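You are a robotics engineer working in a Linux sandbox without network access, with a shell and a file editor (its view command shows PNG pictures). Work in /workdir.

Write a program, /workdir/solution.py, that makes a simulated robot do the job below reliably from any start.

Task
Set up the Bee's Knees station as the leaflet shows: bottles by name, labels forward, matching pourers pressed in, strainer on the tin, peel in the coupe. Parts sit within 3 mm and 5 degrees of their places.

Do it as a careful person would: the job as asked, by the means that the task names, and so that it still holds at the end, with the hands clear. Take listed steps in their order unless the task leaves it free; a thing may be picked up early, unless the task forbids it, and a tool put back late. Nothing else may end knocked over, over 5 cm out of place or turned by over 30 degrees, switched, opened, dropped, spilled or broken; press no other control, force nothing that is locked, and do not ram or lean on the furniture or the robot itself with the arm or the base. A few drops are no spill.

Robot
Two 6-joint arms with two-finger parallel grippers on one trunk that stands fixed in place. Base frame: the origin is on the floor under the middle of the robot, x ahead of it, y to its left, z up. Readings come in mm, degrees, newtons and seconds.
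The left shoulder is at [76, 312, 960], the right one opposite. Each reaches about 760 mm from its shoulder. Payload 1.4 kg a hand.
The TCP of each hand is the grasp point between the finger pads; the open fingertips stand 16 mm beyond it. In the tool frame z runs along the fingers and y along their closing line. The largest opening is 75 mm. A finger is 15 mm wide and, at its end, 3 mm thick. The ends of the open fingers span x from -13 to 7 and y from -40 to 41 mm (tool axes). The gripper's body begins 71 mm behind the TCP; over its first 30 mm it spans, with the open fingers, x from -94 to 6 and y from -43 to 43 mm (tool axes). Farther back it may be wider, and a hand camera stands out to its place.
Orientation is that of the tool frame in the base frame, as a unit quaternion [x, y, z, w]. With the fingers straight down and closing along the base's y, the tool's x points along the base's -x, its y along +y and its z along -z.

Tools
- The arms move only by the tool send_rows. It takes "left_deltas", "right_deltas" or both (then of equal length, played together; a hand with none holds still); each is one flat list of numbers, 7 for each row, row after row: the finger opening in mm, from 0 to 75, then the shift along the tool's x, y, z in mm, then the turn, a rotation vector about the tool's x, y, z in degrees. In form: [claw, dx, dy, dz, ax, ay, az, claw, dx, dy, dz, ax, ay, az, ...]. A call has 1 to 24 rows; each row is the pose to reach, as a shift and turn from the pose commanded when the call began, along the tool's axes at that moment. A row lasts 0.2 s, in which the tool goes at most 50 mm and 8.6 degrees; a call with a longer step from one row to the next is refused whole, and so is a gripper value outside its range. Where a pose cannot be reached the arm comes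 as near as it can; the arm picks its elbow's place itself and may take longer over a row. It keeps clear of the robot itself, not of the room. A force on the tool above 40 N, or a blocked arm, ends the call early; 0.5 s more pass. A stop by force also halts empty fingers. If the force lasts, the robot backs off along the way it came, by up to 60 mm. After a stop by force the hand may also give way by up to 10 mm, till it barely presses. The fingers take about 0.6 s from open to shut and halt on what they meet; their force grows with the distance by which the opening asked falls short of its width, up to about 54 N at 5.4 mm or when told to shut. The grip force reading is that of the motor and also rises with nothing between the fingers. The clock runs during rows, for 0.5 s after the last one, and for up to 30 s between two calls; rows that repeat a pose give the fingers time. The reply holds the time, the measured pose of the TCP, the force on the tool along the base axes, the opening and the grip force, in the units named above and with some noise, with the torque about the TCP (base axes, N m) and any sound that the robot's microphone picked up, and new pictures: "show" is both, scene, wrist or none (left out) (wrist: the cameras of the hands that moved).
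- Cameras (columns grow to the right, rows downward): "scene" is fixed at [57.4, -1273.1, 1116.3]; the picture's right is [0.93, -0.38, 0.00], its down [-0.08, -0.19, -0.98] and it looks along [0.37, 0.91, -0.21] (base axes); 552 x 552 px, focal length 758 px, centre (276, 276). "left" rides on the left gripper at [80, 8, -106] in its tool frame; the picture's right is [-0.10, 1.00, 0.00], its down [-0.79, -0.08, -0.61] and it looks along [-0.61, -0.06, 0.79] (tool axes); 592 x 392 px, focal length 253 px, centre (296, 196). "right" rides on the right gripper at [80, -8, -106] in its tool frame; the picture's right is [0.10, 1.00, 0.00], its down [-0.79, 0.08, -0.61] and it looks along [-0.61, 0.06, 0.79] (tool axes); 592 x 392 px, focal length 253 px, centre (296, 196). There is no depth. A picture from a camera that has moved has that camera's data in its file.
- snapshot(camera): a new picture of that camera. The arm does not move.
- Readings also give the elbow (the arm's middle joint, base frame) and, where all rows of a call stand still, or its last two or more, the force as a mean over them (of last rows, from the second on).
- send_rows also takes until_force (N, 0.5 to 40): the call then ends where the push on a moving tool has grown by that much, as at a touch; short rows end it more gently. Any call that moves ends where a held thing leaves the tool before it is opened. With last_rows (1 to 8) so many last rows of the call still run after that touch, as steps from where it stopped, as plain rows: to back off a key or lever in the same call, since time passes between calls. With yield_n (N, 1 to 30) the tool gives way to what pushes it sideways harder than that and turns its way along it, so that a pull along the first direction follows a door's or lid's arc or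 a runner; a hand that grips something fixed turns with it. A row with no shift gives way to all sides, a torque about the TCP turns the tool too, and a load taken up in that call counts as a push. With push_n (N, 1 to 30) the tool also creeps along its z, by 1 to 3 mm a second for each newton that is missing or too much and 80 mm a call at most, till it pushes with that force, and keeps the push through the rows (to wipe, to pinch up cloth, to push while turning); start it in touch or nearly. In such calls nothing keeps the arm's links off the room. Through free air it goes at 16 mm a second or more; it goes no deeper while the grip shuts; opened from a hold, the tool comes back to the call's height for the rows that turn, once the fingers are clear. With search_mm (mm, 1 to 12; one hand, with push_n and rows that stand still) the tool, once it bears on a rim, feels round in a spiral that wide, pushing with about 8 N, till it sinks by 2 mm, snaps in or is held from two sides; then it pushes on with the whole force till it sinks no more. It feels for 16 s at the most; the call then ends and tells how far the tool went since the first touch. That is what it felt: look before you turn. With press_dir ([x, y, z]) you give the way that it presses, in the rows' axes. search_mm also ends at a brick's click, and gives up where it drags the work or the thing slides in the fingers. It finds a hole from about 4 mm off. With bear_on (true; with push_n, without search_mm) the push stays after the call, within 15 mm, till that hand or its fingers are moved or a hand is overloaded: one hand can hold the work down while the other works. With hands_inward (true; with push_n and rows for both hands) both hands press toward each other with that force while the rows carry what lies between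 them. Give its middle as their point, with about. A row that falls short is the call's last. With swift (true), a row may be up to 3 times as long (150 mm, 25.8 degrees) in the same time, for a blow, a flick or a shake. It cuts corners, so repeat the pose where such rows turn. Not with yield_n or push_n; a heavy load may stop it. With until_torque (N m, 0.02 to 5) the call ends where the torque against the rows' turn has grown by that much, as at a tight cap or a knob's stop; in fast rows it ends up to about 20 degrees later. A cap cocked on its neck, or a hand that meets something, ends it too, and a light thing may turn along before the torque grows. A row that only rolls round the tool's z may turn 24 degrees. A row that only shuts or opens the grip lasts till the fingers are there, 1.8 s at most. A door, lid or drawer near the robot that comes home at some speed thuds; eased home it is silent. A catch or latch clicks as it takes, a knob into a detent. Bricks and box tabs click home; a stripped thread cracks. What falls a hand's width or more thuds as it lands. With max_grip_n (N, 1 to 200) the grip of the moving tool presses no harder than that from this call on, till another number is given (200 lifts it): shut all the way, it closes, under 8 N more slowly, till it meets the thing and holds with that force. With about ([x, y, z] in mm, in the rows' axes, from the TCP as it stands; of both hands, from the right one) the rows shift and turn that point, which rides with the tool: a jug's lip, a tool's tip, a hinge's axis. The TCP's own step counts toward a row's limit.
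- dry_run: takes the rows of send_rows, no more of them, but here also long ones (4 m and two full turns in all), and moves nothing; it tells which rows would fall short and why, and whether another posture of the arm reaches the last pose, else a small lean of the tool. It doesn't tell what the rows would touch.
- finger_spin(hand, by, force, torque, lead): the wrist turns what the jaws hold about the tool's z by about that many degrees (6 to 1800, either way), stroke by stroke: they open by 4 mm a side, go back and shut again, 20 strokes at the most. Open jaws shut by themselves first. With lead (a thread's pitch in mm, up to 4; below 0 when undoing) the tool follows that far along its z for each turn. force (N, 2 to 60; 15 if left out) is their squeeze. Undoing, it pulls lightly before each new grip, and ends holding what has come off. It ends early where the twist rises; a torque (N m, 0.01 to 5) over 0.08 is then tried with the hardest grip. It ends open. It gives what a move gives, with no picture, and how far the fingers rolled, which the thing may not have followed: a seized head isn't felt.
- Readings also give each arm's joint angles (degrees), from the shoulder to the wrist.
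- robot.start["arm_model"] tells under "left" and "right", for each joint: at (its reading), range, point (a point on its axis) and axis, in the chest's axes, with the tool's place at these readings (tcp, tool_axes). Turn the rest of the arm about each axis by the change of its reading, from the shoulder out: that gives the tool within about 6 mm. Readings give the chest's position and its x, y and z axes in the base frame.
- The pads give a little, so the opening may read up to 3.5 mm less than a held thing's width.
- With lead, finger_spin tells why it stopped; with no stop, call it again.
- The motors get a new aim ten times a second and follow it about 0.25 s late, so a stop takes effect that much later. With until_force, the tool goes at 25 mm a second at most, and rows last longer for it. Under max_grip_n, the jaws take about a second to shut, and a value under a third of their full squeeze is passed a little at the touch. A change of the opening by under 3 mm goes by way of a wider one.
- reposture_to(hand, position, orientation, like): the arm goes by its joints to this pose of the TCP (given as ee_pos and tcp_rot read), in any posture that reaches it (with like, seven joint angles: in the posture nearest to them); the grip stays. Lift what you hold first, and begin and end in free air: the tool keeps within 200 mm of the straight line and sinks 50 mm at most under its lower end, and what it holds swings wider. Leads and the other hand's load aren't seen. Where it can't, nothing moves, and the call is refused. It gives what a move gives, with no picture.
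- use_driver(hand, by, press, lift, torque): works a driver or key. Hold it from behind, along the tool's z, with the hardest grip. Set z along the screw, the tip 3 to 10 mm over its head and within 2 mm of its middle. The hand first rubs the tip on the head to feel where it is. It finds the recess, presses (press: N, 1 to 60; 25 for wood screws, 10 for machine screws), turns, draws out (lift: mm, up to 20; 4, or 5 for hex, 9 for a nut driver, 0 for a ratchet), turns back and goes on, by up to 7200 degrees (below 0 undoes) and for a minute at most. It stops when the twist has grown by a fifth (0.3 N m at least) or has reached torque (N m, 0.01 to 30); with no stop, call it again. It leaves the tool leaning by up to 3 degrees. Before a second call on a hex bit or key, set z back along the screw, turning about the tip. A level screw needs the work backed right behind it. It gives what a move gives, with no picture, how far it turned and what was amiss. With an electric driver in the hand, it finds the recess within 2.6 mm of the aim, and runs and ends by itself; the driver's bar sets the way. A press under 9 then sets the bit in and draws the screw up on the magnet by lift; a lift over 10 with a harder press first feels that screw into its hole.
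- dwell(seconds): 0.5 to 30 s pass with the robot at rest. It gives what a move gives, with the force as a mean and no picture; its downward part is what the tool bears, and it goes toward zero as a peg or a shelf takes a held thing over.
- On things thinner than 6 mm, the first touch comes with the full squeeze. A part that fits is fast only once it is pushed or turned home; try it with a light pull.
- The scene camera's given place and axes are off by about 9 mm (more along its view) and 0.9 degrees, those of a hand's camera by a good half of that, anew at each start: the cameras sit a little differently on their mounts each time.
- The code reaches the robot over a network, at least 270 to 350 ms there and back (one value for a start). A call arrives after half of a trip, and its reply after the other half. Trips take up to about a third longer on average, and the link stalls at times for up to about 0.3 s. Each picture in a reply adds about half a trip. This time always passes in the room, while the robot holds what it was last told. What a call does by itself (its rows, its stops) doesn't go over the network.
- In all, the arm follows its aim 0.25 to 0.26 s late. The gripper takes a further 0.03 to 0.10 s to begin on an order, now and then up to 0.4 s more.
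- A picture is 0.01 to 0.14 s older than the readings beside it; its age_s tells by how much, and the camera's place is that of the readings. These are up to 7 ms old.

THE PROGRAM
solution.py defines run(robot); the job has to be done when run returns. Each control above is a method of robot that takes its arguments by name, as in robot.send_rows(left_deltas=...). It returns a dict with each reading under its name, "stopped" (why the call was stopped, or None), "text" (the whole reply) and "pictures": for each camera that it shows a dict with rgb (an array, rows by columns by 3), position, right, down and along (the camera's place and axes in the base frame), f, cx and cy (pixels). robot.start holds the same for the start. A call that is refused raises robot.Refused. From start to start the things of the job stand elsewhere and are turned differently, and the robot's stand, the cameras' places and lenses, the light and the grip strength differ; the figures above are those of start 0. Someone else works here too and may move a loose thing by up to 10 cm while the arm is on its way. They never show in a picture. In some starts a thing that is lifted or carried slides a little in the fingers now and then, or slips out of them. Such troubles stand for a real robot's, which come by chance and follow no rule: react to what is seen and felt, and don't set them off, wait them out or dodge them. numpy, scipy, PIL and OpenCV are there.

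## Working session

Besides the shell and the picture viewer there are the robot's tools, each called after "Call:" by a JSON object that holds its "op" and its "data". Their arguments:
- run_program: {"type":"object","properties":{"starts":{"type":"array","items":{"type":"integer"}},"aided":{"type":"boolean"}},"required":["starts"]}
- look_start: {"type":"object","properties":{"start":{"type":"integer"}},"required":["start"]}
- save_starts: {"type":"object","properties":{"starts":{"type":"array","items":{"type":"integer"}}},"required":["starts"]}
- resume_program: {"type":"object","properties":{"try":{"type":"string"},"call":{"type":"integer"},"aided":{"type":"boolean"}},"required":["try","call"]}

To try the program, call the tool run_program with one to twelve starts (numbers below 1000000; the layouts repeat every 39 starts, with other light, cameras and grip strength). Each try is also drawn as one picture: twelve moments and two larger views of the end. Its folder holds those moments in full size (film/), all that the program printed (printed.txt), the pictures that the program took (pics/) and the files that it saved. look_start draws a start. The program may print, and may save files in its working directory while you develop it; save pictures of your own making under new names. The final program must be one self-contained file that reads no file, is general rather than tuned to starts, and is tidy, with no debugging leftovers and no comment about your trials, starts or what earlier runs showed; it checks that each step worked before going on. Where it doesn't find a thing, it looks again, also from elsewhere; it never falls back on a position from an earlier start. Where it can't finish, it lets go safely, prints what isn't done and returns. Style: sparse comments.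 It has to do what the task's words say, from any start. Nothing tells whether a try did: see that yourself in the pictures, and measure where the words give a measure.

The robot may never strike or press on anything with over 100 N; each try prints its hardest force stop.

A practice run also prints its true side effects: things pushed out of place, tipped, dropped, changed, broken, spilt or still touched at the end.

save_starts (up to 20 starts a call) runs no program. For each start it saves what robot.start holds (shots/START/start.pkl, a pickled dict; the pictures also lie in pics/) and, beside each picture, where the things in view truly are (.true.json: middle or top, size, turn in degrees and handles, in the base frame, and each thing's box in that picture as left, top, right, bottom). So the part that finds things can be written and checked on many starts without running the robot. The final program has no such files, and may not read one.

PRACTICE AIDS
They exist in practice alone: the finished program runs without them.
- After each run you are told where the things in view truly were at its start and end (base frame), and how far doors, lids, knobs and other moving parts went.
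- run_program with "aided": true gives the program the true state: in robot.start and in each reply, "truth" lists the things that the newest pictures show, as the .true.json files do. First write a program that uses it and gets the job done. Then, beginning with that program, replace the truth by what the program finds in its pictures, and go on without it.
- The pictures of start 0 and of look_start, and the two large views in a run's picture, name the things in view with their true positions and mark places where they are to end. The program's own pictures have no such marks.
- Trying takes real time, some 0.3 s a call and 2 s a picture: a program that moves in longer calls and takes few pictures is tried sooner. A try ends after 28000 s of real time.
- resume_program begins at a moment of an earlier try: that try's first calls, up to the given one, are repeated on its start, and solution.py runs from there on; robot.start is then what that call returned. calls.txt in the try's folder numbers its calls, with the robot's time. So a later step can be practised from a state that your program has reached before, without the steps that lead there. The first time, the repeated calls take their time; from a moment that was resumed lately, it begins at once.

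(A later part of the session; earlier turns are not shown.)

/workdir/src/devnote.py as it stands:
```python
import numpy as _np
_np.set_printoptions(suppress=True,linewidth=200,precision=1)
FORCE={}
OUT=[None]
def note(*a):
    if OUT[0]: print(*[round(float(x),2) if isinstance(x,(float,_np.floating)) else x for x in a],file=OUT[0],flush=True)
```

```bash
cd /workdir && wc -l src/*.py tools/*.py && cat src/geo.py src/shapes.py
```

```text
   135 src/arm.py
    99 src/body.py
    37 src/dev.py
     6 src/devnote.py
    43 src/explore1.py
    50 src/explore2.py
    72 src/explore3.py
    26 src/explore4.py
   197 src/find.py
   165 src/geo.py
    70 src/kin.py
   205 src/scene.py
   428 src/shapes.py
   207 src/vision.py
   130 src/watch.py
     6 src/x_scan.py
    21 src/x_trunk.py
   103 tools/boardfit.py
    27 tools/boardgeo.py
    14 tools/build.py
    33 tools/cal0.py
    63 tools/dbg.py
    10 tools/ed.py
    15 tools/fkcheck.py
    51 tools/kinfit.py
    12 tools/mont.py
    10 tools/ov.py
    15 tools/pm.py
    17 tools/prep.py
    17 tools/rect.py
    14 tools/rect0.py
    34 tools/refine.py
    36 tools/simplan.py
    17 tools/stiff.py
    15 tools/survey.py
    19 tools/tfind.py
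  2419 total
"""Sets up the Bee's Knees station in the leaflet's order. Lengths are in mm, angles in degrees."""
import itertools
from collections import namedtuple

import cv2
import numpy as np
from scipy import ndimage
from scipy.optimize import linear_sum_assignment
from scipy.sparse import csgraph
from scipy.spatial import distance
from scipy.spatial.transform import Rotation as Rot

RNG = np.random.default_rng(0)
RAD = np.pi / 180
UP = np.array([0.0, 0.0, 1.0])
DOWN = np.diag([-1.0, 1.0, -1.0])
TABLE = 740.0
from devnote import *


class Trouble(Exception):
    """A step did not work out."""


# ---------------------------------------------------------------- poses

def rot(axis, deg):
    a = np.asarray(deg, float) * RAD
    i, j, k = {"x": (1, 2, 0), "y": (2, 0, 1), "z": (0, 1, 2)}[axis]
    R = np.zeros(a.shape + (3, 3))
    R[..., i, i] = R[..., j, j] = np.cos(a)
    R[..., j, i], R[..., i, j], R[..., k, k] = np.sin(a), -np.sin(a), 1.0
    return R


def rotvec(v):
    return Rot.from_rotvec(v, degrees=True).as_matrix()


def logrot(R):
    return Rot.from_matrix(R).as_rotvec(degrees=True)


def pose(p=(0.0, 0.0, 0.0), R=np.eye(3)):
    p = np.asarray(p, float)
    T = np.zeros(np.broadcast_shapes(p.shape[:-1], R.shape[:-2]) + (4, 4))
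    T[..., :3, :3], T[..., :3, 3], T[..., 3, 3] = R, p, 1.0
    return T


def inv(T):
    R = np.swapaxes(T[..., :3, :3], -1, -2)
    return pose(-(R @ T[..., :3, 3:])[..., 0], R)


def apply(T, pts):
    pts = np.asarray(pts, float)
    return pts @ np.swapaxes(T[..., :3, :3], -1, -2) + (T[:3, 3] if T.ndim == 2 else T[..., None, :3, 3])


def nudge(T, x):
    """Shifts a pose and turns it about its own origin, both along the base axes."""
    return pose(T[:3, 3] + x[..., :3], rotvec(x[..., 3:]) @ T[:3, :3])


def offset(A, B):
    """The nudge that leads from A to B."""
    return np.concatenate([B[..., :3, 3] - A[..., :3, 3],
                           logrot(B[..., :3, :3] @ np.swapaxes(A[..., :3, :3], -1, -2))], -1)


def raised(T, dz):
    return pose([0, 0, dz]) @ T


def norm(v):
    return np.sqrt(np.einsum("...i,...i", v, v))


def unit(v):
    return v / np.maximum(norm(v), 1e-9)[..., None]


def wrap(deg, period=360.0):
    return (deg + period / 2) % period - period / 2


def bearing(v):
    return np.arctan2(v[..., 1], v[..., 0]) / RAD


def yaw_of(T):
    return bearing(T[..., :3, 0])


def lean_of(T):
    return np.arccos(np.clip(T[..., 2, 2], -1, 1)) / RAD


def aim(yaw, tilt=0.0, bank=0.0):
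    """Fingers down, then raised by tilt toward the heading yaw and banked to its left."""
    return rot("z", yaw) @ rot("x", bank) @ rot("y", -np.asarray(tilt)) @ DOWN


def grid(*axes):
    return [a.ravel() for a in np.meshgrid(*axes, indexing="ij")]


def spread(*sigmas):
    return np.diag(np.square(sigmas) + 1e-6)


# ---------------------------------------------------------------- kinematics

SIDE = {"left": 1.0, "right": -1.0}
UPPER, FORE, FORE_BEND = 264.0, np.hypot(245.0, 60.0), np.arctan2(60.0, 245.0)
LOW = np.array([-148.0, -88.0, 22.0, -88.0, -88.0, -118.0])
HIGH = np.array([148.0, 118.0, 162.0, 88.0, 88.0, 118.0])
CHAIN = (((0, 0, 0), "z", 0), ((20, 0, 0), "y", 0), ((0, 0, 264), "y", 90),
         ((245, 0, 60), "y", 90), ((0, 0, -74), "x", 0), ((0, 0, -35.3), "z", 0))
FLANGE = pose([-44, 0, -131], DOWN)
MASSES = ((1, 1.5, (0, 0, 132)), (2, 1.0, (122, 0, 50)), (3, 0.45, (20, 0, -50)),
          (4, 0.35, (0, 0, 0)), (5, 0.7, (-10, 0, -30)))


def shoulder(hand):
    return np.array([60.0, 300.0 * SIDE[hand], 960.0])


def links(hand, q):
    """The frames of the six links and of the tool."""
    T, out = pose(shoulder(hand)), []
    for j, (p, axis, zero) in enumerate(CHAIN):
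        T = T @ pose(p, rot(axis, q[..., j] - zero))
        out.append(T)
    return out + [T @ FLANGE]


def ik(hand, T):
    """Joint angles for tool poses, and the room that is left to the joints' ends and to full stretch."""
    R = T[..., :3, :3]
    w = T[..., :3, 3] - 166.3 * R[..., 2] - 44.0 * R[..., 0] - shoulder(hand)
    a = np.arctan2(w[..., 1], w[..., 0])
    M = rot("z", -a / RAD) @ R @ DOWN
    pitch = np.arctan2(M[..., 0, 2], M[..., 2, 2])
    bend = -np.arcsin(np.clip(M[..., 1, 2], -1, 1))
    roll = np.arctan2(M[..., 1, 0], M[..., 1, 1])
    r = np.hypot(w[..., 0], w[..., 1]) + 74.0 * np.sin(pitch) - 20.0
    z = w[..., 2] + 74.0 * np.cos(pitch)
    d = np.hypot(r, z)
    knee = np.arccos(np.clip((d * d - UPPER ** 2 - FORE ** 2) / (2 * UPPER * FORE), -1, 1))
    q2 = np.arctan2(r, z) - np.arctan2(FORE * np.sin(knee), UPPER + FORE * np.cos(knee))
    q3 = knee + FORE_BEND
    q = np.stack([a, q2, q3, pitch + np.pi - q2 - q3, bend, roll], -1) / RAD
    return q, np.minimum(np.minimum(q - LOW, HIGH - q).min(-1), (UPPER + FORE - d) / 2)


def gravity_torque(hand, q, load):
    frames, torque = links(hand, q), np.zeros(q.shape)
    for k, mass, centre in MASSES + ((6, load, (0, 0, 0)),):
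        p = (frames[k] @ np.append(centre, 1.0))[..., :3]
        for j in range(1, min(k, 5) + 1):
            axis, lever = frames[j][..., :3, "xyz".index(CHAIN[j][1])], p - frames[j][..., :3, 3]
            torque[..., j] += 9.81e-3 * mass * (axis[..., 1] * lever[..., 0] - axis[..., 0] * lever[..., 1])
    return torque
from geo import *
# ---------------------------------------------------------------- shapes

ANY, LIGHTER = np.zeros(3), np.ones(3) / 3
AROUND = np.arange(0.0, 360, 10)


def edge_rows(points, normals, contrast=ANY, weight=1.0):
    """Edge points: place, normal of the sight plane, colour change along it (zero for any), weight."""
    n = len(points)
    return np.c_[points, unit(normals), np.broadcast_to(contrast, (n, 3)), np.broadcast_to(weight, n)]


def crease(curve, eye, contrast=ANY, weight=1.0, facing=(-2, 2), radius=0.0):
    """Edges of a curve where it faces the eye that much; with a radius, one side of a tube around it."""
    P, along, out = curve
    ray = unit(eye - P)
    m = unit(np.cross(along, ray))
    m *= np.where((m * out).sum(1) < 0, -1.0, 1.0)[:, None]
    face = (ray * out).sum(1)
    return edge_rows(P + np.reshape(radius, (-1, 1)) * m, m, contrast, weight)[(face > facing[0]) & (face < facing[1])]


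def tube(curve, eye, radius, weight=1.0):
    return np.vstack([crease(curve, eye, ANY, weight, radius=s * radius) for s in (1, -1)])


def squircle(angle, p):
    """Support distance and point, at a normal's angle, of a unit section that is round for p = 2, square for 1."""
    u = np.stack([np.cos(angle), np.sin(angle)], -1)
    p = np.broadcast_to(p, np.shape(angle))[..., None]
    s = (np.abs(u) ** p).sum(-1, keepdims=True) ** (1 / p)
    return s[..., 0], np.sign(u) * (np.abs(u) / s) ** (p - 1)


def ring(r, z, n=32, centre=(0, 0), p=2.0, inward=False):
    a = (np.arange(n) + 0.5) * 2 * np.pi / n
    u = np.c_[np.cos(a), np.sin(a), np.zeros(n)]
    out = unit(np.sign(u) * np.abs(u) ** (1 / (p - 1)))
    P = np.c_[r * squircle(bearing(out) * RAD, p)[1] + centre, np.full(n, z)]
    return P, np.cross(UP, out), -out if inward else out


def strokes(corners, normal=UP, step=8.0, closed=True):
    """Points along a polygon that runs counterclockwise about the normal."""
    corners, parts = np.array(corners, float), []
    for a, b in zip(corners, np.roll(corners, -1, 0) if closed else corners[1:]):
        n = max(2, round(norm(b - a) / step))
        parts.append(np.c_[a + np.outer((np.arange(n) + 0.7) / (n + 0.4), b - a), np.tile(unit(b - a), (n, 1))])
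    parts = np.vstack(parts)
    return parts[:, :3], parts[:, 3:], np.cross(parts[:, 3:], normal)


def oblong(x, y, a, b, z, step=8.0, inward=False):
    return strokes([(x - a, y - b, z), (x + a, y - b, z), (x + a, y + b, z), (x - a, y + b, z)],
                   -UP if inward else UP, step)


def contour(profile, heights, eye, contrast=ANY, weight=1.0):
    """Silhouette of a turned profile of rows (r, z) or (r, z, p)."""
    profile, z = np.array(profile, float), np.tile(heights, 2).astype(float)
    side = np.repeat([1.0, -1.0], len(heights))

    def section(angle, at):
        r = np.interp(at, profile[:, 1], profile[:, 0])
        s, xy = squircle(angle, np.interp(at, profile[:, 1], profile[:, 2]) if profile.shape[1] > 2 else 2.0)
        return r * s, r[:, None] * xy

    toward = bearing(eye) * RAD
    angle = toward + side * np.pi / 2
    for _ in range(3 if profile.shape[1] > 2 else 1):
        high, low = section(angle, z + 1)[0], section(angle, z - 1)[0]
        slope = (high - low) / 2
        cos = ((high + low) / 2 + slope * (eye[2] - z)) / max(norm(eye[:2]), 1e-3)
        angle = toward + side * np.arccos(np.clip(cos, -1, 1))
    rows = edge_rows(np.c_[section(angle, z)[1], z], np.c_[np.cos(angle), np.sin(angle), -slope], contrast, weight)
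    return rows[np.abs(cos) < 0.9]


def past_disc(rows, eye, r, z):
    """The edge points that a level disc does not hide."""
    share = (z - rows[:, 2]) / (eye[2] - rows[:, 2] + 1e-9)
    return rows[(share < 1e-3) | (share > 1) | (norm(rows[:, :2] + share[:, None] * (eye[:2] - rows[:, :2])) > r)]


def box_gap(p, centre, half):
    d = np.abs(p - centre) - half
    return norm(np.maximum(d, 0)) + np.minimum(d.max(-1), 0)


class Turned:
    """Signed distance to an outline of rows (r, z) that is turned about z."""

    def __init__(self, outline):
        inside = np.zeros((800, 300), np.uint8)
        cv2.fillPoly(inside, [np.int32(np.round((np.array(outline)[:, :2] + (0, 100)) * 2))], 1)
        self.table = (cv2.distanceTransform(1 - inside, cv2.DIST_L2, 0)
                      - cv2.distanceTransform(inside, cv2.DIST_L2, 0)) / 2

    def __call__(self, p):
        r, z = np.hypot(p[..., 0], p[..., 1]) * 2 + 0.5, p[..., 2] * 2 + 200.5
        return self.table[np.clip(z, 0, 799).astype(int), np.minimum(r, 299).astype(int)]


def hollow(profile, wall, floor):
    return [(0, 0)] + profile + [(r - wall, z) for r, z in profile[::-1] if z > floor] + [(0, floor)]


def pinches(heading, tilt, lowest, x=0.0, aside=0.0, bank=0.0, pad=(0, 0, 9)):
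    """Tool poses with the pads over (x, 0), or aside of it along the closing line, and the fingertips that low."""
    R = aim(heading, tilt, bank)
    T = pose(np.c_[x - aside * np.sin(heading * RAD), aside * np.cos(heading * RAD), 0 * heading], R) @ inv(pose(pad))
    T[:, 2, 3] += lowest - apply(T, [(7, 0, 16), (-7, 0, 16)])[..., 2].min(1)
    return T


class Shape:
    """A rigid part whose origin is the middle of its foot.

    It gives edges(eye), gap(points) and grasps(): families of (tool poses, opening, width held, costs)."""
    bounds = ((0, 0, 0), (0, 0, 0))
    round, period = False, 360
    outline = None
    mass, squeeze = 0.0, 200
    approach, lift, depth = 60.0, 32.0, 14.0

    def __init__(self):
        low, high = np.array(self.bounds, float)
        self.middle, self.half = (low + high) / 2, (high - low) / 2
        self.skin_points = None

    def skin(self):
        """Points all over the surface."""
        if self.skin_points is None:
            p = np.stack(grid(*[np.arange(a, b + 0.1, 1.5) for a, b in zip(*self.bounds)]), 1)
            p = p[np.abs(self.gap(p)) < 1.0]
            p = p[np.argsort(-norm(p - self.middle))]
            self.skin_points = p[np.unique(np.floor(p / 13), axis=0, return_index=True)[1]]
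        return self.skin_points


class ShutFingers(Shape):
    OUTLINE = np.array([(8.9, 1.05, 15), (8.9, 3.7, 0), (8.9, 6.2, -14), (8.9, 11.05, -26), (8.9, 16.25, -38)])

    def edges(self, eye):
        return np.vstack([crease(strokes(self.OUTLINE * (1, s, 1), (-s, 0, 0), 4, False), eye, weight=0.3) for s in (1, -1)])


class Board(Shape):
    bounds = ((-150, -100, 0), (150, 100, 24))
    TOP, FLOOR, BACK, FRONT, PLATES = 24.0, 10.0, 56.0, -50.0, 12.0
    COLUMNS, RADII = (-95.0, 0.0, 95.0), (30.1, 21.3, 35.3)
    INKS = ((0.6, -0.6, 0.0), (-0.3, -0.4, 0.5), (-0.6, 0.0, 0.4))

    def __init__(self):
        super().__init__()
        top = oblong(0, 0, 150, 100, self.TOP, 12)
        self.curves = [(top, LIGHTER, 1.0, (-2, 0)), (top, -LIGHTER, 1.0, (0.15, 2)),
                       (oblong(0, 0, 150, 100, 0, 12), LIGHTER, 0.7, (0.15, 2))]
        for z, contrast, weight in ((self.TOP, -LIGHTER, 1.0), (self.FLOOR, LIGHTER, 0.4)):
            walls = [oblong(x, self.BACK, 27.5, 27.5, z, 9, True) for x in self.COLUMNS]
            walls += [ring(r, z, 24, (x, self.FRONT), inward=True) for x, r in zip(self.COLUMNS, self.RADII)]
            self.curves.append(([np.vstack(w) for w in zip(*walls)], contrast, weight, (0.3, 2)))
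        self.curves += [(oblong(x, self.PLATES, 34.2, 8.9, self.TOP, 10), ink, 0.6, (-2, 2))
                        for x, ink in zip(self.COLUMNS, self.INKS)]

    def edges(self, eye):
        return np.vstack([crease(curve, eye, *rest) for curve, *rest in self.curves])

    def gap(self, p):
        i = np.clip(np.round(p[..., 0] / 95) + 1, 0, 2).astype(int)
        x = p[..., 0] - np.take(self.COLUMNS, i)
        pocket = np.minimum(np.maximum(np.abs(x), np.abs(p[..., 1] - self.BACK)) - 27.5,
                            np.hypot(x, p[..., 1] - self.FRONT) - np.take(self.RADII, i))
        return np.maximum(box_gap(p, self.middle, self.half), -np.maximum(pocket, self.FLOOR - p[..., 2]))


class Holder(Shape):
    bounds = ((-25, -95, 0), (25, 95, 24))
    HOLES, SEAT = (-70.0, 0.0, 70.0), 6.0
    outline, period = oblong(0, 0, 25, 95, 24), 180

    def edges(self, eye):
        return np.vstack([crease(self.outline, eye, LIGHTER, facing=(-2, 0)),
                          crease(oblong(0, 0, 25, 95, 0), eye, LIGHTER, facing=(0, 2))])

    def gap(self, p):
        hole = np.hypot(p[..., 0], wrap(p[..., 1], 70.0)) - 10.5
        return np.maximum(box_gap(p, self.middle, self.half), -hole)


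class Leaflet(Shape):
    bounds = ((-210, -97, 0), (210, 97, 266))
    FACE = pose([0, -96, 3], rot("x", 62))

    def edges(self, eye):
        def on_face(corners, **how):
            return strokes(apply(self.FACE, corners), self.FACE[:3, 2], 14, **how)
        sides = [on_face(c, closed=False) for c in ([(210, 0, 0), (210, 297, 0), (-210, 297, 0), (-210, 0, 0)],
                                                    [(-210, 0, 0), (210, 0, 0)])]
        return np.vstack([crease(sides[0], eye), crease(sides[1], eye, -LIGHTER)])

    def gap(self, p):
        face = apply(inv(self.FACE), p)[..., 2]
        back = (p[..., 1] - 97 + 0.19 * p[..., 2]) * 0.98
        return np.maximum(box_gap(p, self.middle, self.half), np.maximum(face, back))


class Bottle(Shape):
    bounds = ((-27, -27, 0), (27, 27, 170))
    mass = 0.3
    HEIGHT, FACE = 170.0, 26.4
    LABEL = (17.4, 30.0, 55.5, 73.0)
    PROFILE = [(25.7, 0, 1.25), (25.7, 85, 1.25), (24.4, 97, 1.33), (20.8, 112, 1.55), (17.3, 125, 1.85),
               (14.9, 136, 2.0), (14.5, 146, 2.0), (14.5, 165, 2.0), (15.1, 167, 2.0), (15.1, 170, 2.0)]
    LIQUID = (23.6, 77.7)
    LIP = (13.5, 168.9, 1.6)
    outline, period = ring(*LIP[:2]), 90
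    turned = Turned([(0, 0, 0)] + PROFILE + [(0, 170, 0)])

    def __init__(self, ink, liquid):
        """Takes the tints of the label's band and of the liquid. Faces holds the odds of each to bear the label."""
        super().__init__()
        self.ink, self.liquid, self.faces = np.array(ink), np.array(liquid), np.zeros(4)

    def edges(self, eye):
        rows = [contour(self.PROFILE, np.arange(8, 84, 5), eye),
                contour(self.PROFILE, np.arange(90, 162, 6), eye, weight=0.6),
                tube(ring(*self.LIP[:2], 20), eye, self.LIP[2], 0.8),
                crease(ring(*self.LIQUID, 32, p=1.25), eye, weight=0.4),
                crease(ring(25.0, 0.7, 32, p=1.25), eye, weight=0.4, facing=(0.1, 2))]
        if self.faces[0] > 0.5 and unit(eye - (0, -self.FACE, 52))[1] < -0.25:
            a, low, mid, high = self.LABEL
            y, out = -self.FACE, (0, -1, 0)
            frame = strokes([(-a, y, low), (a, y, low), (a, y, high), (-a, y, high)], out, 4)
            band = strokes([(-a, y, mid), (a, y, mid)], out, 4, False)
            rows += [crease(frame, eye, weight=2.0), crease(band, eye, LIGHTER, 2.0)]
        return np.vstack(rows)

    def gap(self, p):
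        x, y = np.abs(p[..., 0]) + 1e-6, np.abs(p[..., 1])
        n = np.interp(p[..., 2], (85, 130), (5, 2))
        return self.turned(np.stack([(x ** n + y ** n) ** (1 / n), 0 * x, p[..., 2]], -1))

    def grasps(self):
        heading, tilt = grid(AROUND, (0, 15, 30, 45, 55, 65, 75, 85))
        return [(pinches(heading, tilt, 138, pad=(-4, 0, 4)), 60, 28, np.abs(tilt - 45) / 90)]


class Pourer(Shape):
    bounds = ((-18, -15, 0), (15, 15, 83))
    approach, lift, depth = 80.0, 34.0, 18.0
    PLUG = 18.0
    PROFILE = [(8.0, 0), (8.8, 17.9), (15.0, 18), (15.0, 30.4), (11.5, 34)]
    SPOUT = np.array([(0, 34, 4.6), (0, 44, 4.3), (-0.6, 52.5, 3.9), (-2.9, 62.5, 3.4), (-8.1, 72.5, 2.9), (-14.2, 82, 2.4)])
    turned = Turned([(0, 0)] + PROFILE + [(0, 34)])

    def __init__(self, hue, saturation):
        super().__init__()
        self.colour, self.spot = (hue, saturation), (0, 0, 26)

    def spout(self, z):
        x, height, r = self.SPOUT.T
        return np.stack([np.interp(z, height, x), 0 * z, z], -1), np.interp(z, height, r)

    def edges(self, eye):
        z = np.arange(38, 81, 2.5)
        P, r = self.spout(z)
        along = unit(self.spout(z + 1)[0] - self.spout(z - 1)[0])
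        across = np.tile(norm(np.cross(along, unit(eye - P))) > 0.3, 2)
        low, high, top = self.PROFILE[2:]
        rows = np.vstack([tube((P, along, np.cross(along, eye - P)), eye, r)[across],
                          contour(self.PROFILE, [3, 6, 9, 12, 15], eye, LIGHTER, 0.6),
                          contour(self.PROFILE, np.arange(20, 29, 2), eye, weight=1.5),
                          crease(ring(*low, 28), eye, facing=(-2 if eye[2] < 10 else 0.05, 2)),
                          crease(ring(*high, 28), eye, facing=(-0.75, 0)),
                          crease(ring(*high, 28), eye, weight=0.4, facing=(0, 2)),
                          crease(ring(*top, 20), eye, weight=0.6, facing=(-2, -0.75)),
                          crease(ring(*self.PROFILE[0], 12), eye, weight=0.6, facing=(0.2, 2) if eye[2] > 0 else (-2, 0))])
        return past_disc(past_disc(rows, eye, low[0] - 0.3, low[1] + 0.5), eye, high[0] - 0.3, high[1] - 0.5)

    def gap(self, p):
        centre, r = self.spout(np.clip(p[..., 2], 34, 81))
        return np.minimum(self.turned(p), norm(p - centre) - r)

    def grasps(self):
        heading, tilt = grid(AROUND, (0, 15, 30, 40, 50, 60, 70))
        on_spout = (np.abs(np.sin(heading * RAD)) > 0.8) & (tilt < 45)
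        return [(pinches(heading, tilt, self.PLUG + 2), 52, 30, np.abs(tilt - 35) / 90 + on_spout)]


class Tin(Shape):
    bounds = ((-38, -38, 0), (38, 38, 120))
    round = True
    mass = 0.12
    PROFILE = [(27.3, 0), (37.5, 120)]
    RIM = (37.0, 119.2, 1.05)
    outline = ring(*RIM[:2])
    gap = Turned([(0, 0)] + PROFILE + [(36, 120), (27, 2), (0, 2)])

    def edges(self, eye):
        return np.vstack([contour(self.PROFILE, np.arange(5, 116, 6), eye), tube(self.outline, eye, self.RIM[2], 0.7),
                          crease(ring(*self.PROFILE[0]), eye, facing=(0.15, 2))])

    def grasps(self):
        heading, tilt, side = grid(AROUND, (0, 15, 30, 45), (1, -1))
        rim = pinches(heading, tilt, 102, aside=36 * side, bank=-4.3 * side), 26, 1.5, 0.3 + tilt / 90
        heading, tilt = grid(AROUND, (58, 65, 72))
        return [rim, (pinches(heading, tilt, 58), 75, 66, 0.5 + 0 * tilt)]


class Jigger(Shape):
    bounds = ((-24, -24, 0), (24, 24, 93))
    round = True
    mass = 0.06
    PROFILE = [(20.0, 0), (9.0, 35), (8.4, 42), (23.3, 92)]
    RIM = (22.8, 92.0, 0.5)
    outline = ring(*RIM[:2], 24)
    gap = Turned([(0, 0)] + PROFILE + [(22, 92), (8, 44), (0, 44)])

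    def edges(self, eye):
        body = np.vstack([contour(self.PROFILE, np.r_[3:33:4, 46:90:4], eye), crease(ring(*self.PROFILE[0], 24), eye, facing=(-0.1, 2))])
        return np.vstack([past_disc(body, eye, *self.RIM[:2]), tube(self.outline, eye, self.RIM[2], 0.7)])

    def grasps(self):
        heading, tilt = grid(AROUND, (0, 15, 30, 45, 55, 65))
        return [(pinches(heading, tilt, 80, pad=(-2, 0, 6)), 70, 46, np.abs(tilt - 25) / 90)]


class Coupe(Shape):
    bounds = ((-45, -45, 0), (45, 45, 118))
    round = True
    mass, squeeze = 0.12, 25
    PROFILE = [(34.0, 0), (34.0, 2), (10.0, 7), (5.0, 15), (5.0, 56), (8.0, 62), (20.0, 70), (32.0, 80),
               (40.0, 92), (44.0, 105), (44.5, 118)]
    RIM = (43.3, 116.9, 1.3)
    outline = ring(*RIM[:2], 40)
    FLOOR = 68.0
    gap = Turned(hollow(PROFILE, 3, FLOOR))

    def edges(self, eye):
        return np.vstack([tube(self.outline, eye, self.RIM[2]),
                          contour(self.PROFILE, np.r_[18:56:5, 72:114:4], eye, weight=0.5),
                          crease(ring(self.PROFILE[0][0], 1.0), eye, weight=0.5)])

    def grasps(self):
        heading, tilt, side = grid(AROUND, (0, 15, 30, 45, 55), (1, -1))
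        return [(pinches(heading, tilt, 105, aside=43 * side), 24, 3, np.abs(tilt - 15) / 60)]


class Strainer(Shape):
    bounds = ((-36, -47, 0), (110, 47, 12))
    mass, depth = 0.04, 10.0
    DISC, TOP = 34.0, 11.2
    HANDLE = [(38, -8.2), (101, -10.5), (108.5, -4.5), (108.5, 4.5), (101, 10.5), (38, 8.2)]
    EAR = (120.0, 36.0, 50.0, 6.0)

    def __init__(self):
        super().__init__()
        disc = ring(self.DISC, self.TOP, 48)
        turn, near, far, half = self.EAR
        a = np.abs(bearing(disc[0]))
        ear = np.array([(near, -half, self.TOP), (far, -half, self.TOP), (far, half, self.TOP), (near, half, self.TOP)])
        curves = [[c[(a > 18) & (np.abs(a - turn) > 14)] for c in disc],
                  strokes([(x, y, self.TOP) for x, y in self.HANDLE], step=5, closed=False)]
        curves += [strokes(ear @ rot("z", s * turn).T, step=4, closed=False) for s in (1, -1)]
        self.outline = [np.vstack(part) for part in zip(*curves)]

    def edges(self, eye):
        return crease(self.outline, eye)

    def gap(self, p):
        ear = np.stack([p[..., 0], np.abs(p[..., 1]), p[..., 2]], -1) @ rot("z", self.EAR[0])
        disc = box_gap(np.stack([np.hypot(p[..., 0], p[..., 1]), p[..., 2]], -1), (0, 5.7), (self.DISC, 5.7))
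        return np.minimum(disc, np.minimum(box_gap(p, (70, 0, 10.6), (40, 9, 1)), box_gap(ear, (40, 0, 10.6), (10, 6, 1))))

    def grasps(self):
        heading, tilt, x = grid((0.0, 180.0), (-30, -15, 0, 15, 30, 45), (56, 70))
        return [(pinches(heading, tilt, 3.5, x), 38, 17, np.abs(tilt - 10) / 60 + (x - 56) / 30)]


class Dish(Shape):
    bounds = ((-32, -32, 0), (32, 32, 8))
    round = True
    FLOOR = 3.5
    outline = ring(32.1, 7.6, 40)
    gap = Turned([(0, 0), (24, 0), (32, 6), (32, 8), (22, FLOOR), (0, FLOOR)])

    def edges(self, eye):
        return crease(self.outline, eye, (0, -0.3, -0.7))


class Peel(Shape):
    """A strip wound about x."""
    bounds = ((-16, -8, 0), (16, 8, 16))
    period, colour, spot = 180, (49, 0.6), (0, 0, 13)
    squeeze = 4
    approach, lift, depth = 80.0, 70.0, 0.0
    WIND = (7.3, 12.8, 4.3, -275.0, 0.0)
    ZEST = np.array([-0.35, -0.25, 0.6])

    def edges(self, eye):
        r, reach, half, sweep, phase = self.WIND
        u = np.linspace(-0.97, 0.97, 44)
        a = (sweep * u + phase) * RAD
        radial, x = np.c_[0 * a, np.sin(a), np.cos(a)], np.tile((1.0, 0, 0), (len(u), 1))
        P, along = reach * u[:, None] * x + r * radial + 8 * UP, unit(reach / (sweep * RAD) * x + r * np.cross(radial, x))
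        ray = unit(eye - P)
        face = (radial * ray).sum(1)
        rows = []
        for side in (x, -x):
            through = P + half * side - (2 * r * face / (1.001 - ray[:, 0] ** 2))[:, None] * ray
            turn = np.arctan2(through[:, 1], through[:, 2] - 8) / RAD - phase - sweep * through[:, 0] / reach
            hidden = (face < 0) & (np.abs(wrap(turn) * reach / sweep) < half) & (np.abs(through[:, 0]) < reach + half)
            rows.append(crease((P + half * side, along, side), eye, np.outer(face > 0, self.ZEST))[~hidden])
        for i in np.flatnonzero(face[1:] * face[:-1] < 0):
            share = face[i] / (face[i] - face[i + 1])
            at, out = (v[i] + share * (v[i + 1] - v[i]) for v in (P, radial))
            rows.append(edge_rows(at + 0.5 * out + np.outer((-2.5, 0, 2.5), x[0]), np.tile(out, (3, 1)), self.ZEST, 1.5))
        return np.vstack(rows)

    def gap(self, p):
        return box_gap(np.stack([p[..., 0], np.hypot(p[..., 1], p[..., 2] - 8)], -1), (0, 7.7), (15.5, 0.3))

    def grasps(self):
        heading, tilt = grid((0.0, 180.0), (-15, 0, 10, 20, 30, 40))
        return [(pinches(heading, tilt, 3.0), 28, 16, np.abs(tilt - 15) / 60),
                (pinches(heading + 90, tilt, 3.0), 42, 31, 1.5 + np.abs(tilt - 15) / 60)]
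```

```bash
cd /workdir && cat src/vision.py src/body.py
```

```text
from shapes import *
# ---------------------------------------------------------------- fitting shapes to pictures


def lever(d):
    """Carries a nudge over to a point that lies d away."""
    L = np.eye(6)
    L[:3, 3:] = np.cross(np.eye(3), d).T * RAD
    return L


def sample(image, uv):
    uv = np.clip(uv, -9999, 9999).astype(np.float32)
    return cv2.remap(image, uv[..., 0], uv[..., 1], cv2.INTER_LINEAR, borderMode=cv2.BORDER_REPLICATE)


class Thing:
    def __init__(self, name, shape, T=None):
        self.name, self.shape, self.pose = name, shape, T

    def middle(self):
        return apply(self.pose, self.shape.middle)

    def gap(self, points, within):
        """Distance of points from the thing; exact only where it is less than within."""
        p = apply(inv(self.pose), points)
        gap = box_gap(p, self.shape.middle, self.shape.half)
        near = gap < within
        if near.any():
            gap[near] = np.maximum(gap[near], self.shape.gap(p[near]))
        return gap

    def hides(self, points, eye):
        back = inv(self.pose)
        p = apply(back, points)
        ray = apply(back, eye) - p
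        length = norm(ray)
        ray = ray / length[:, None] + 1e-9
        ends = (np.array(self.shape.bounds)[:, None] - p) / ray
        first, last = np.maximum(ends.min(0).max(1), 3.0), np.minimum(ends.max(0).min(1), length)
        hit = last > first
        if hit.any():
            t = np.linspace(first[hit], last[hit], 24)
            gap = self.shape.gap(p[hit] + t[..., None] * ray[hit])
            hit[hit] = (gap < np.minimum(t[1] - t[0], 2.0) / 2).any(0)
        return hit


def in_sight(points, eye, spheres, things):
    ray, centres = points - eye, spheres[:, :3] - eye
    length, ray = norm(ray)[:, None], unit(ray)

    def passes(centres, radii):
        along = ray @ centres.T
        t = np.clip(along, 0, length)
        return (centres ** 2).sum(1) - 2 * t * along + t * t > radii ** 2

    seen = passes(centres, spheres[:, 3] + 2.5).all(1)
    for thing in things:
        near = seen & ~passes(thing.middle()[None] - eye, norm(thing.shape.half))[:, 0]
        if near.any():
            seen[near] = ~thing.hides(points[near], eye)
    return seen


class View:
    """A picture, the camera's pose and its covariance, and the parts of the robot that block the sight."""

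    def __init__(self, picture, T, cov, own, spheres):
        self.rgb, self.pose, self.cov, self.spheres = picture["rgb"], T, cov, spheres
        self.f, self.centre = picture["f"], np.array([picture["cx"], picture["cy"]]) - 0.5
        self.open = np.zeros(self.rgb.shape[:2], np.uint8)
        self.open[3:-3, 3:-3] = 1
        for corners in own:
            cv2.fillConvexPoly(self.open, cv2.convexHull(np.int32(self.pixels(corners) + 0.5)), 0)
        self.open = cv2.erode(self.open, np.ones((5, 5), np.uint8))
        self.image = cv2.GaussianBlur(self.rgb.astype(np.float32), (0, 0), 0.6)

    def pixels(self, local):
        return local[..., :2] / np.maximum(local[..., 2:], 1e-3) * self.f + self.centre

    def project(self, points):
        return self.pixels(apply(inv(self.pose), points))

    def shows(self, points, things=()):
        seen = sample(self.open, self.project(points)[None])[0] > 0
        if seen.any():
            seen[seen] = in_sight(points[seen], self.pose[:3, 3], self.spheres, things)
        return seen

    def colours(self, points):
        return sample(self.image, self.project(points)[None])[0]

    def from_above(self, image, corner, step, size, z):
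        """An image of this view laid on a level plane, with rows along x and columns along y."""
        K = np.array([[self.f, 0, self.centre[0]], [0, self.f, self.centre[1]], [0, 0, 1]])
        H = K @ inv(self.pose)[:3] @ [[0, step, corner[0]], [step, 0, corner[1]], [0, 0, z], [0, 0, 1]]
        return cv2.warpPerspective(image, H, (size[1], size[0]), flags=cv2.INTER_LINEAR | cv2.WARP_INVERSE_MAP)


class Trace:
    """How much a picture looks like an edge, at half-pixel steps across each edge point of a shape."""

    def __init__(self, view, shape, T, cov, things, reach=None):
        self.view = view
        rows = shape.edges(apply(inv(T), view.pose[:3, 3]))
        rows = rows[view.shows(apply(T, rows[:, :3]), things)]
        P, m, contrast = apply(T, rows[:, :3]), rows[:, 3:6] @ T[:3, :3].T, rows[:, 6:9]
        self.rows, self.weight = rows, rows[:, 9]
        if not len(rows):
            return
        local, n = apply(inv(view.pose), P), (m @ view.pose[:3, :3])[:, :2]
        self.J = np.c_[m, np.cross(P - T[:3, 3], m) * RAD] * (view.f / local[:, 2] / norm(n))[:, None]
        L = lever(T[:3, 3] - view.pose[:3, 3])
        self.cov = L @ view.cov @ L.T
        sigma = np.sqrt(((self.J @ (cov + self.cov)) * self.J).sum(1))
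        self.reach = reach or int(min(2.5 * np.percentile(sigma, 90) + 5, 60))
        self.steps = np.arange(-self.reach, self.reach + 0.1, 0.5)
        self.uv, self.n = view.pixels(local), unit(n)
        wide = np.arange(-self.reach - 0.5, self.reach + 0.6, 0.5)
        at, side = self.uv[:, None] + wide[:, None] * self.n[:, None], self.n[:, None, ::-1] * (1.4, -1.4)
        before, middle, after = (sample(view.image, at + k * side) for k in (-1, 0, 1))
        colour = (before + middle + after) / 3
        change, skew = colour[:, 2:] - colour[:, :-2], norm(after - before)[:, 1:-1] / 4.8
        signed = np.maximum((change * unit(contrast)[:, None]).sum(2), 0)
        self.strength = np.where(contrast.any(1)[:, None], signed, norm(change)) / 1.73
        floor = 2.0 + 0.02 * colour[:, 1:-1].mean(2)
        self.edge = self.strength ** 2 / (self.strength ** 2 + floor ** 2 + 6 * skew ** 2)

    def agreement(self, nudges, blur):
        """Evidence for each nudge of the shape, over what the clutter round it gives."""
        near = ndimage.gaussian_filter1d(ndimage.maximum_filter1d(self.edge, 2 * int(blur) + 1), 1.5 * blur)
        near = near - 0.7 * ndimage.uniform_filter1d(near, 2 * int(5 * blur + 6) + 1)
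        near[:, [0, -1]] = 0
        index = np.clip(2 * (nudges @ self.J.T + self.reach) + 0.5, 0, len(self.steps) - 1).astype(int)
        return near[np.arange(len(near)), index] @ self.weight

    def match(self, x, sigma):
        """The edges nearest to the nudged shape, and how far each is trusted."""
        a, b, c = self.strength[:, :-2], self.strength[:, 1:-1], self.strength[:, 2:]
        at = self.steps[1:-1] + np.clip(0.25 * (a - c) / np.minimum(a - 2 * b + c, -1e-6), -0.25, 0.25)
        trust = ((b >= a) & (b > c)) * self.edge[:, 1:-1] / (1 + ((at - (self.J @ x)[:, None]) / sigma) ** 2 / 3) ** 2
        best = np.arange(len(at)), (trust * np.sqrt(b)).argmax(1)
        return at[best], trust[best] * self.weight


class Fit:
    """The pose of a shape that suits some views best, near a guess with a covariance."""

    def __init__(self, shape, guess, cov, views, things=(), rounds=3):
        self.pose, self.cov, self.seen, self.quality, self.evidence = guess, cov, 0.0, 0.0, 0.0
        root = np.linalg.cholesky(cov)
        for scale in (1.0, 0.3, 0.0)[:rounds]:
            traces = [Trace(view, shape, self.pose, cov * scale ** 2, things) for view in views]
            self.traces = [t for t in traces if len(t.weight) > 5]
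            if not self.traces:
                self.seen = self.quality = self.evidence = 0.0
                return
            mean = offset(self.pose, guess)
            x = self.search(mean, root, scale) if scale else np.zeros(6)
            self.pose = nudge(self.pose, self.polish(x, mean, np.linalg.inv(cov)))

    def search(self, mean, root, scale):
        J = np.vstack([t.J for t in self.traces]) @ root
        power, axes = np.linalg.eigh(J.T @ J / len(J))
        pixels, basis = np.sqrt(np.maximum(power, 1e-9)), root @ axes
        gain = min(1.0, 150 / sum(t.weight.sum() for t in self.traces))
        slack = [np.sqrt(((t.J @ t.cov) * t.J).sum(1).mean()) for t in self.traces]
        centre, best = np.linalg.solve(basis, mean), np.zeros((1, 6))
        blur, width = 0.6, np.full(6, scale)
        while np.prod(np.maximum(1.5 * scale * pixels / blur, 1)) > 1200:
            blur *= 1.2
        while True:
            z = best[RNG.integers(len(best), size=1200)] + RNG.normal(size=(1200, 6)) * width
            z = np.vstack([best, z])
            score = sum(t.agreement(z @ basis.T, max(blur, 0.7 * s)) for t, s in zip(self.traces, slack))
            best = z[np.argsort(0.5 * ((z - centre) ** 2).sum(1) - gain * score)[:20]]
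            if blur < 0.55:
                return basis @ best[0]
            width, blur = np.minimum(width * 0.8, blur / pixels), max(blur * 0.65, 0.5)

    def polish(self, x, mean, prior):
        own = np.zeros((len(self.traces), 6))
        for sigma in (1.3, 1.0, 0.8, 0.6, 0.5, 0.5):
            parts, found = [], 0.0
            for t, e in zip(self.traces, own):
                at, trust = t.match(x + e, sigma)
                found, t.trust = found + trust.sum(), trust
                trust = trust / sigma ** 2 / max(1.0, trust.sum() / 60)
                H = t.J.T @ (trust[:, None] * t.J)
                fade = np.linalg.inv(np.eye(6) + H @ t.cov)
                parts.append((fade @ H, fade @ t.J.T @ (trust * at)))
            self.cov = np.linalg.inv(prior + sum(H for H, _ in parts))
            x = self.cov @ (prior @ mean + sum(b for _, b in parts))
            own = [t.cov @ (b - H @ x) for t, (H, b) in zip(self.traces, parts)]
        self.cov = (self.cov + self.cov.T) / 2
        self.seen = sum(t.weight.sum() for t in self.traces)
        self.quality = found / self.seen
        self.evidence = sum(t.agreement(x + e, 0.6) for t, e in zip(self.traces, own))
        return x

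    def completeness(self):
        """The share of edges that was found in the worse half, upper or lower, of the shape."""
        if not self.traces:
            return 0.0
        z, weight, trust = np.vstack([np.c_[t.rows[:, 2], t.weight, t.trust] for t in self.traces]).T
        return min(trust[half].sum() / weight[half].sum() for half in np.array_split(np.argsort(z), 2))
from vision import *
# ---------------------------------------------------------------- the robot's own body

FINGER = np.array([(x, r + 0.04 * max(-z, 0), z, r) for z, r, xs in (
    (14.5, 1.5, (5.5, 0, -5.5)), (9, 2, (5, -2, -10)), (1, 2.5, (5, -6, -16)), (-9, 3.5, (4, -10, -24)),
    (-21, 5.5, (3, -15, -33)), (-35, 8.5, (1, -21, -43)), (-53, 13, (-3, -27, -51, -75))) for x in xs])
PALM = np.array([(x, y, -85, 23) for x in (-15, -44, -73) for y in (-25, 25)]
                + [(x, y, -68, 13) for x in (-6, -82) for y in (-58, -30, 0, 30, 58)]
                + [(-44, 0, z, 32) for z in (-115, -145, -175)]
                + [(x, 0, -123, 11) for x in (5, 30, 55)] + [(90, y, -119, 19) for y in (-8, 8)], float)
LIMBS = ((4, np.array([(x, 0, 0, 38) for x in (-25, 25)], float)),
         (3, np.array([(0, 0, 0, 42), (35, 0, -35, 36), (50, 0, -74, 42)], float)),
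         (2, np.array([(x, 0, min(x, 60), 45) for x in (0, 50, 100, 150, 200)], float)),
         (1, np.array([(0, 0, z, 52) for z in (50, 100, 150, 200)], float)),
         (0, np.array([(5, 0, z, 62) for z in (-60, 0)], float)))
FINGER_HULL = np.array([(7, 0, 17), (7, 2, 17), (-7, 0, 16), (-7, 2.5, 16), (9, 22, -47), (9, 24, -66), (9, 3, -62),
                        (-20, 0, 1), (-90, 2, -53), (-90, 25, -53)], float)
PALM_HULL = np.stack(grid((-94, 7), (-76, 76), (-58, -101)), 1)
TIPS, HAND = 2 * 12, 2 * len(FINGER) + len(PALM)


def hand_spheres(width):
    """Centres and radii in the tool frame, the finger ends first."""
    finger = FINGER + (0, width / 2, 0, 0)
    return np.vstack([np.stack([finger, finger * (1, -1, 1, 1)], 1).reshape(-1, 4), PALM])


def arm_spheres(hand, q, tool, width):
    frames = links(hand, q)
    parts = [(tool, hand_spheres(width))] + [(frames[k], s) for k, s in LIMBS]
    return np.concatenate([apply(T, s[:, :3]) for T, s in parts], -2), np.concatenate([s[:, 3] for _, s in parts])


def camera_pose(picture):
    U, _, V = np.linalg.svd(np.c_[picture["right"], picture["down"], picture["along"]])
    return pose(picture["position"], U @ V)


class Calibration:
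    """A Kalman filter over the errors of both arms and the board's place, fed with sightings of the board.

    An arm's errors are the camera's mount, the joints' zeros, their flex and play, and the pose of its base."""
    MEAN = np.r_[[0] * 6, 0, 0.3, 0, 0.3, 0, 0, 0, 0.04, 0.07, 0.35, 1.3, 0, 0.35, 0.11, 0, 0, -1.5, 0, -1.0, 0]
    SIGMA = np.r_[4, 4, 9, [0.55] * 3, 0.6, 0.6, 0.8, 2, 1.8, 2.8, 0.001, 0.03, 0.06, 0.15, 0.4, 0.001,
                  0.4, 0.04, 8, 4, 4, 0.3, 0.4, 0.2]
    SCATTER = np.array([0.05, 0.03, 0.03, 0.06, 0.06, 0.06])
    BOARD = np.array([50.0, 50.0, 10.0])

    def __init__(self):
        n = len(self.MEAN)
        self.part = {"left": slice(0, n), "right": slice(n, 2 * n)}
        self.x = np.r_[self.MEAN, self.MEAN, 0, 0, 0]
        self.forget()

    def forget(self):
        self.P = spread(*self.SIGMA, *self.SIGMA, *self.BOARD)

    def move_board(self, T):
        self.x[-3:] = *T[:2, 3], yaw_of(T)
        self.P[-3:, -3:] += spread(*self.BOARD)

    def anchor(self):
        """Ties the frame to the board as it stands, so that places already found stay valid."""
        self.P = self.P - self.P[:, -3:] @ np.linalg.solve(self.P[-3:, -3:] + spread(0, 0, 0), self.P[-3:])

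    def board(self, x=None):
        x = self.x if x is None else x
        return pose(x[..., -3:] * (1, 1, 0) + UP * TABLE, rot("z", x[..., -1]))

    def tool(self, hand, q, play=0.0, load=0.0, x=None):
        x = (self.x if x is None else x)[..., self.part[hand]]
        torque = gravity_torque(hand, q, load)
        q = q + x[..., 6:12] + x[..., 12:18] * torque
        q[..., 3] += x[..., 18] * np.tanh(torque[..., 3] / 0.05)
        q[..., 0] -= x[..., 19] * play
        base = pose(shoulder(hand))
        return nudge(base, x[..., 20:]) @ inv(base) @ links(hand, q)[-1]

    def mount(self, hand, x=None):
        x = (self.x if x is None else x)[..., self.part[hand]]
        return pose(x[..., :3], rotvec(x[..., 3:6]))

    def camera(self, shot):
        """The camera's pose, how the seen board depends on the errors, and the covariances of both."""
        hand, q, play, load, mount = shot[:5]
        n = len(self.x)
        x = self.x + 0.01 * np.eye(n + 1, n, -1)
        C = self.tool(hand, q, play, load, x) @ mount @ self.mount(hand, x)
        H = offset(self.board(), C[0] @ inv(C[1:]) @ self.board(x[1:])).T * 100
        loose = self.SCATTER * (1 + 5 * load)
        loose[3] += (0.1 + abs(self.x[self.part[hand]][18])) * np.exp(-(gravity_torque(hand, q, load)[3] / 0.15) ** 2)
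        joints = H[:, self.part[hand]][:, 6:12] * loose
        return C[0], H, H @ self.P @ H.T + joints @ joints.T + spread(0.15, 0.15, 0.15, 0.03, 0.03, 0.03)

    def learn(self, H, S, seen, cov):
        gain = self.P @ H.T @ np.linalg.inv(S)
        self.x = self.x + gain @ offset(self.board(), seen)
        self.P = self.P - gain @ (S - cov) @ gain.T
        self.P = (self.P + self.P.T) / 2
```

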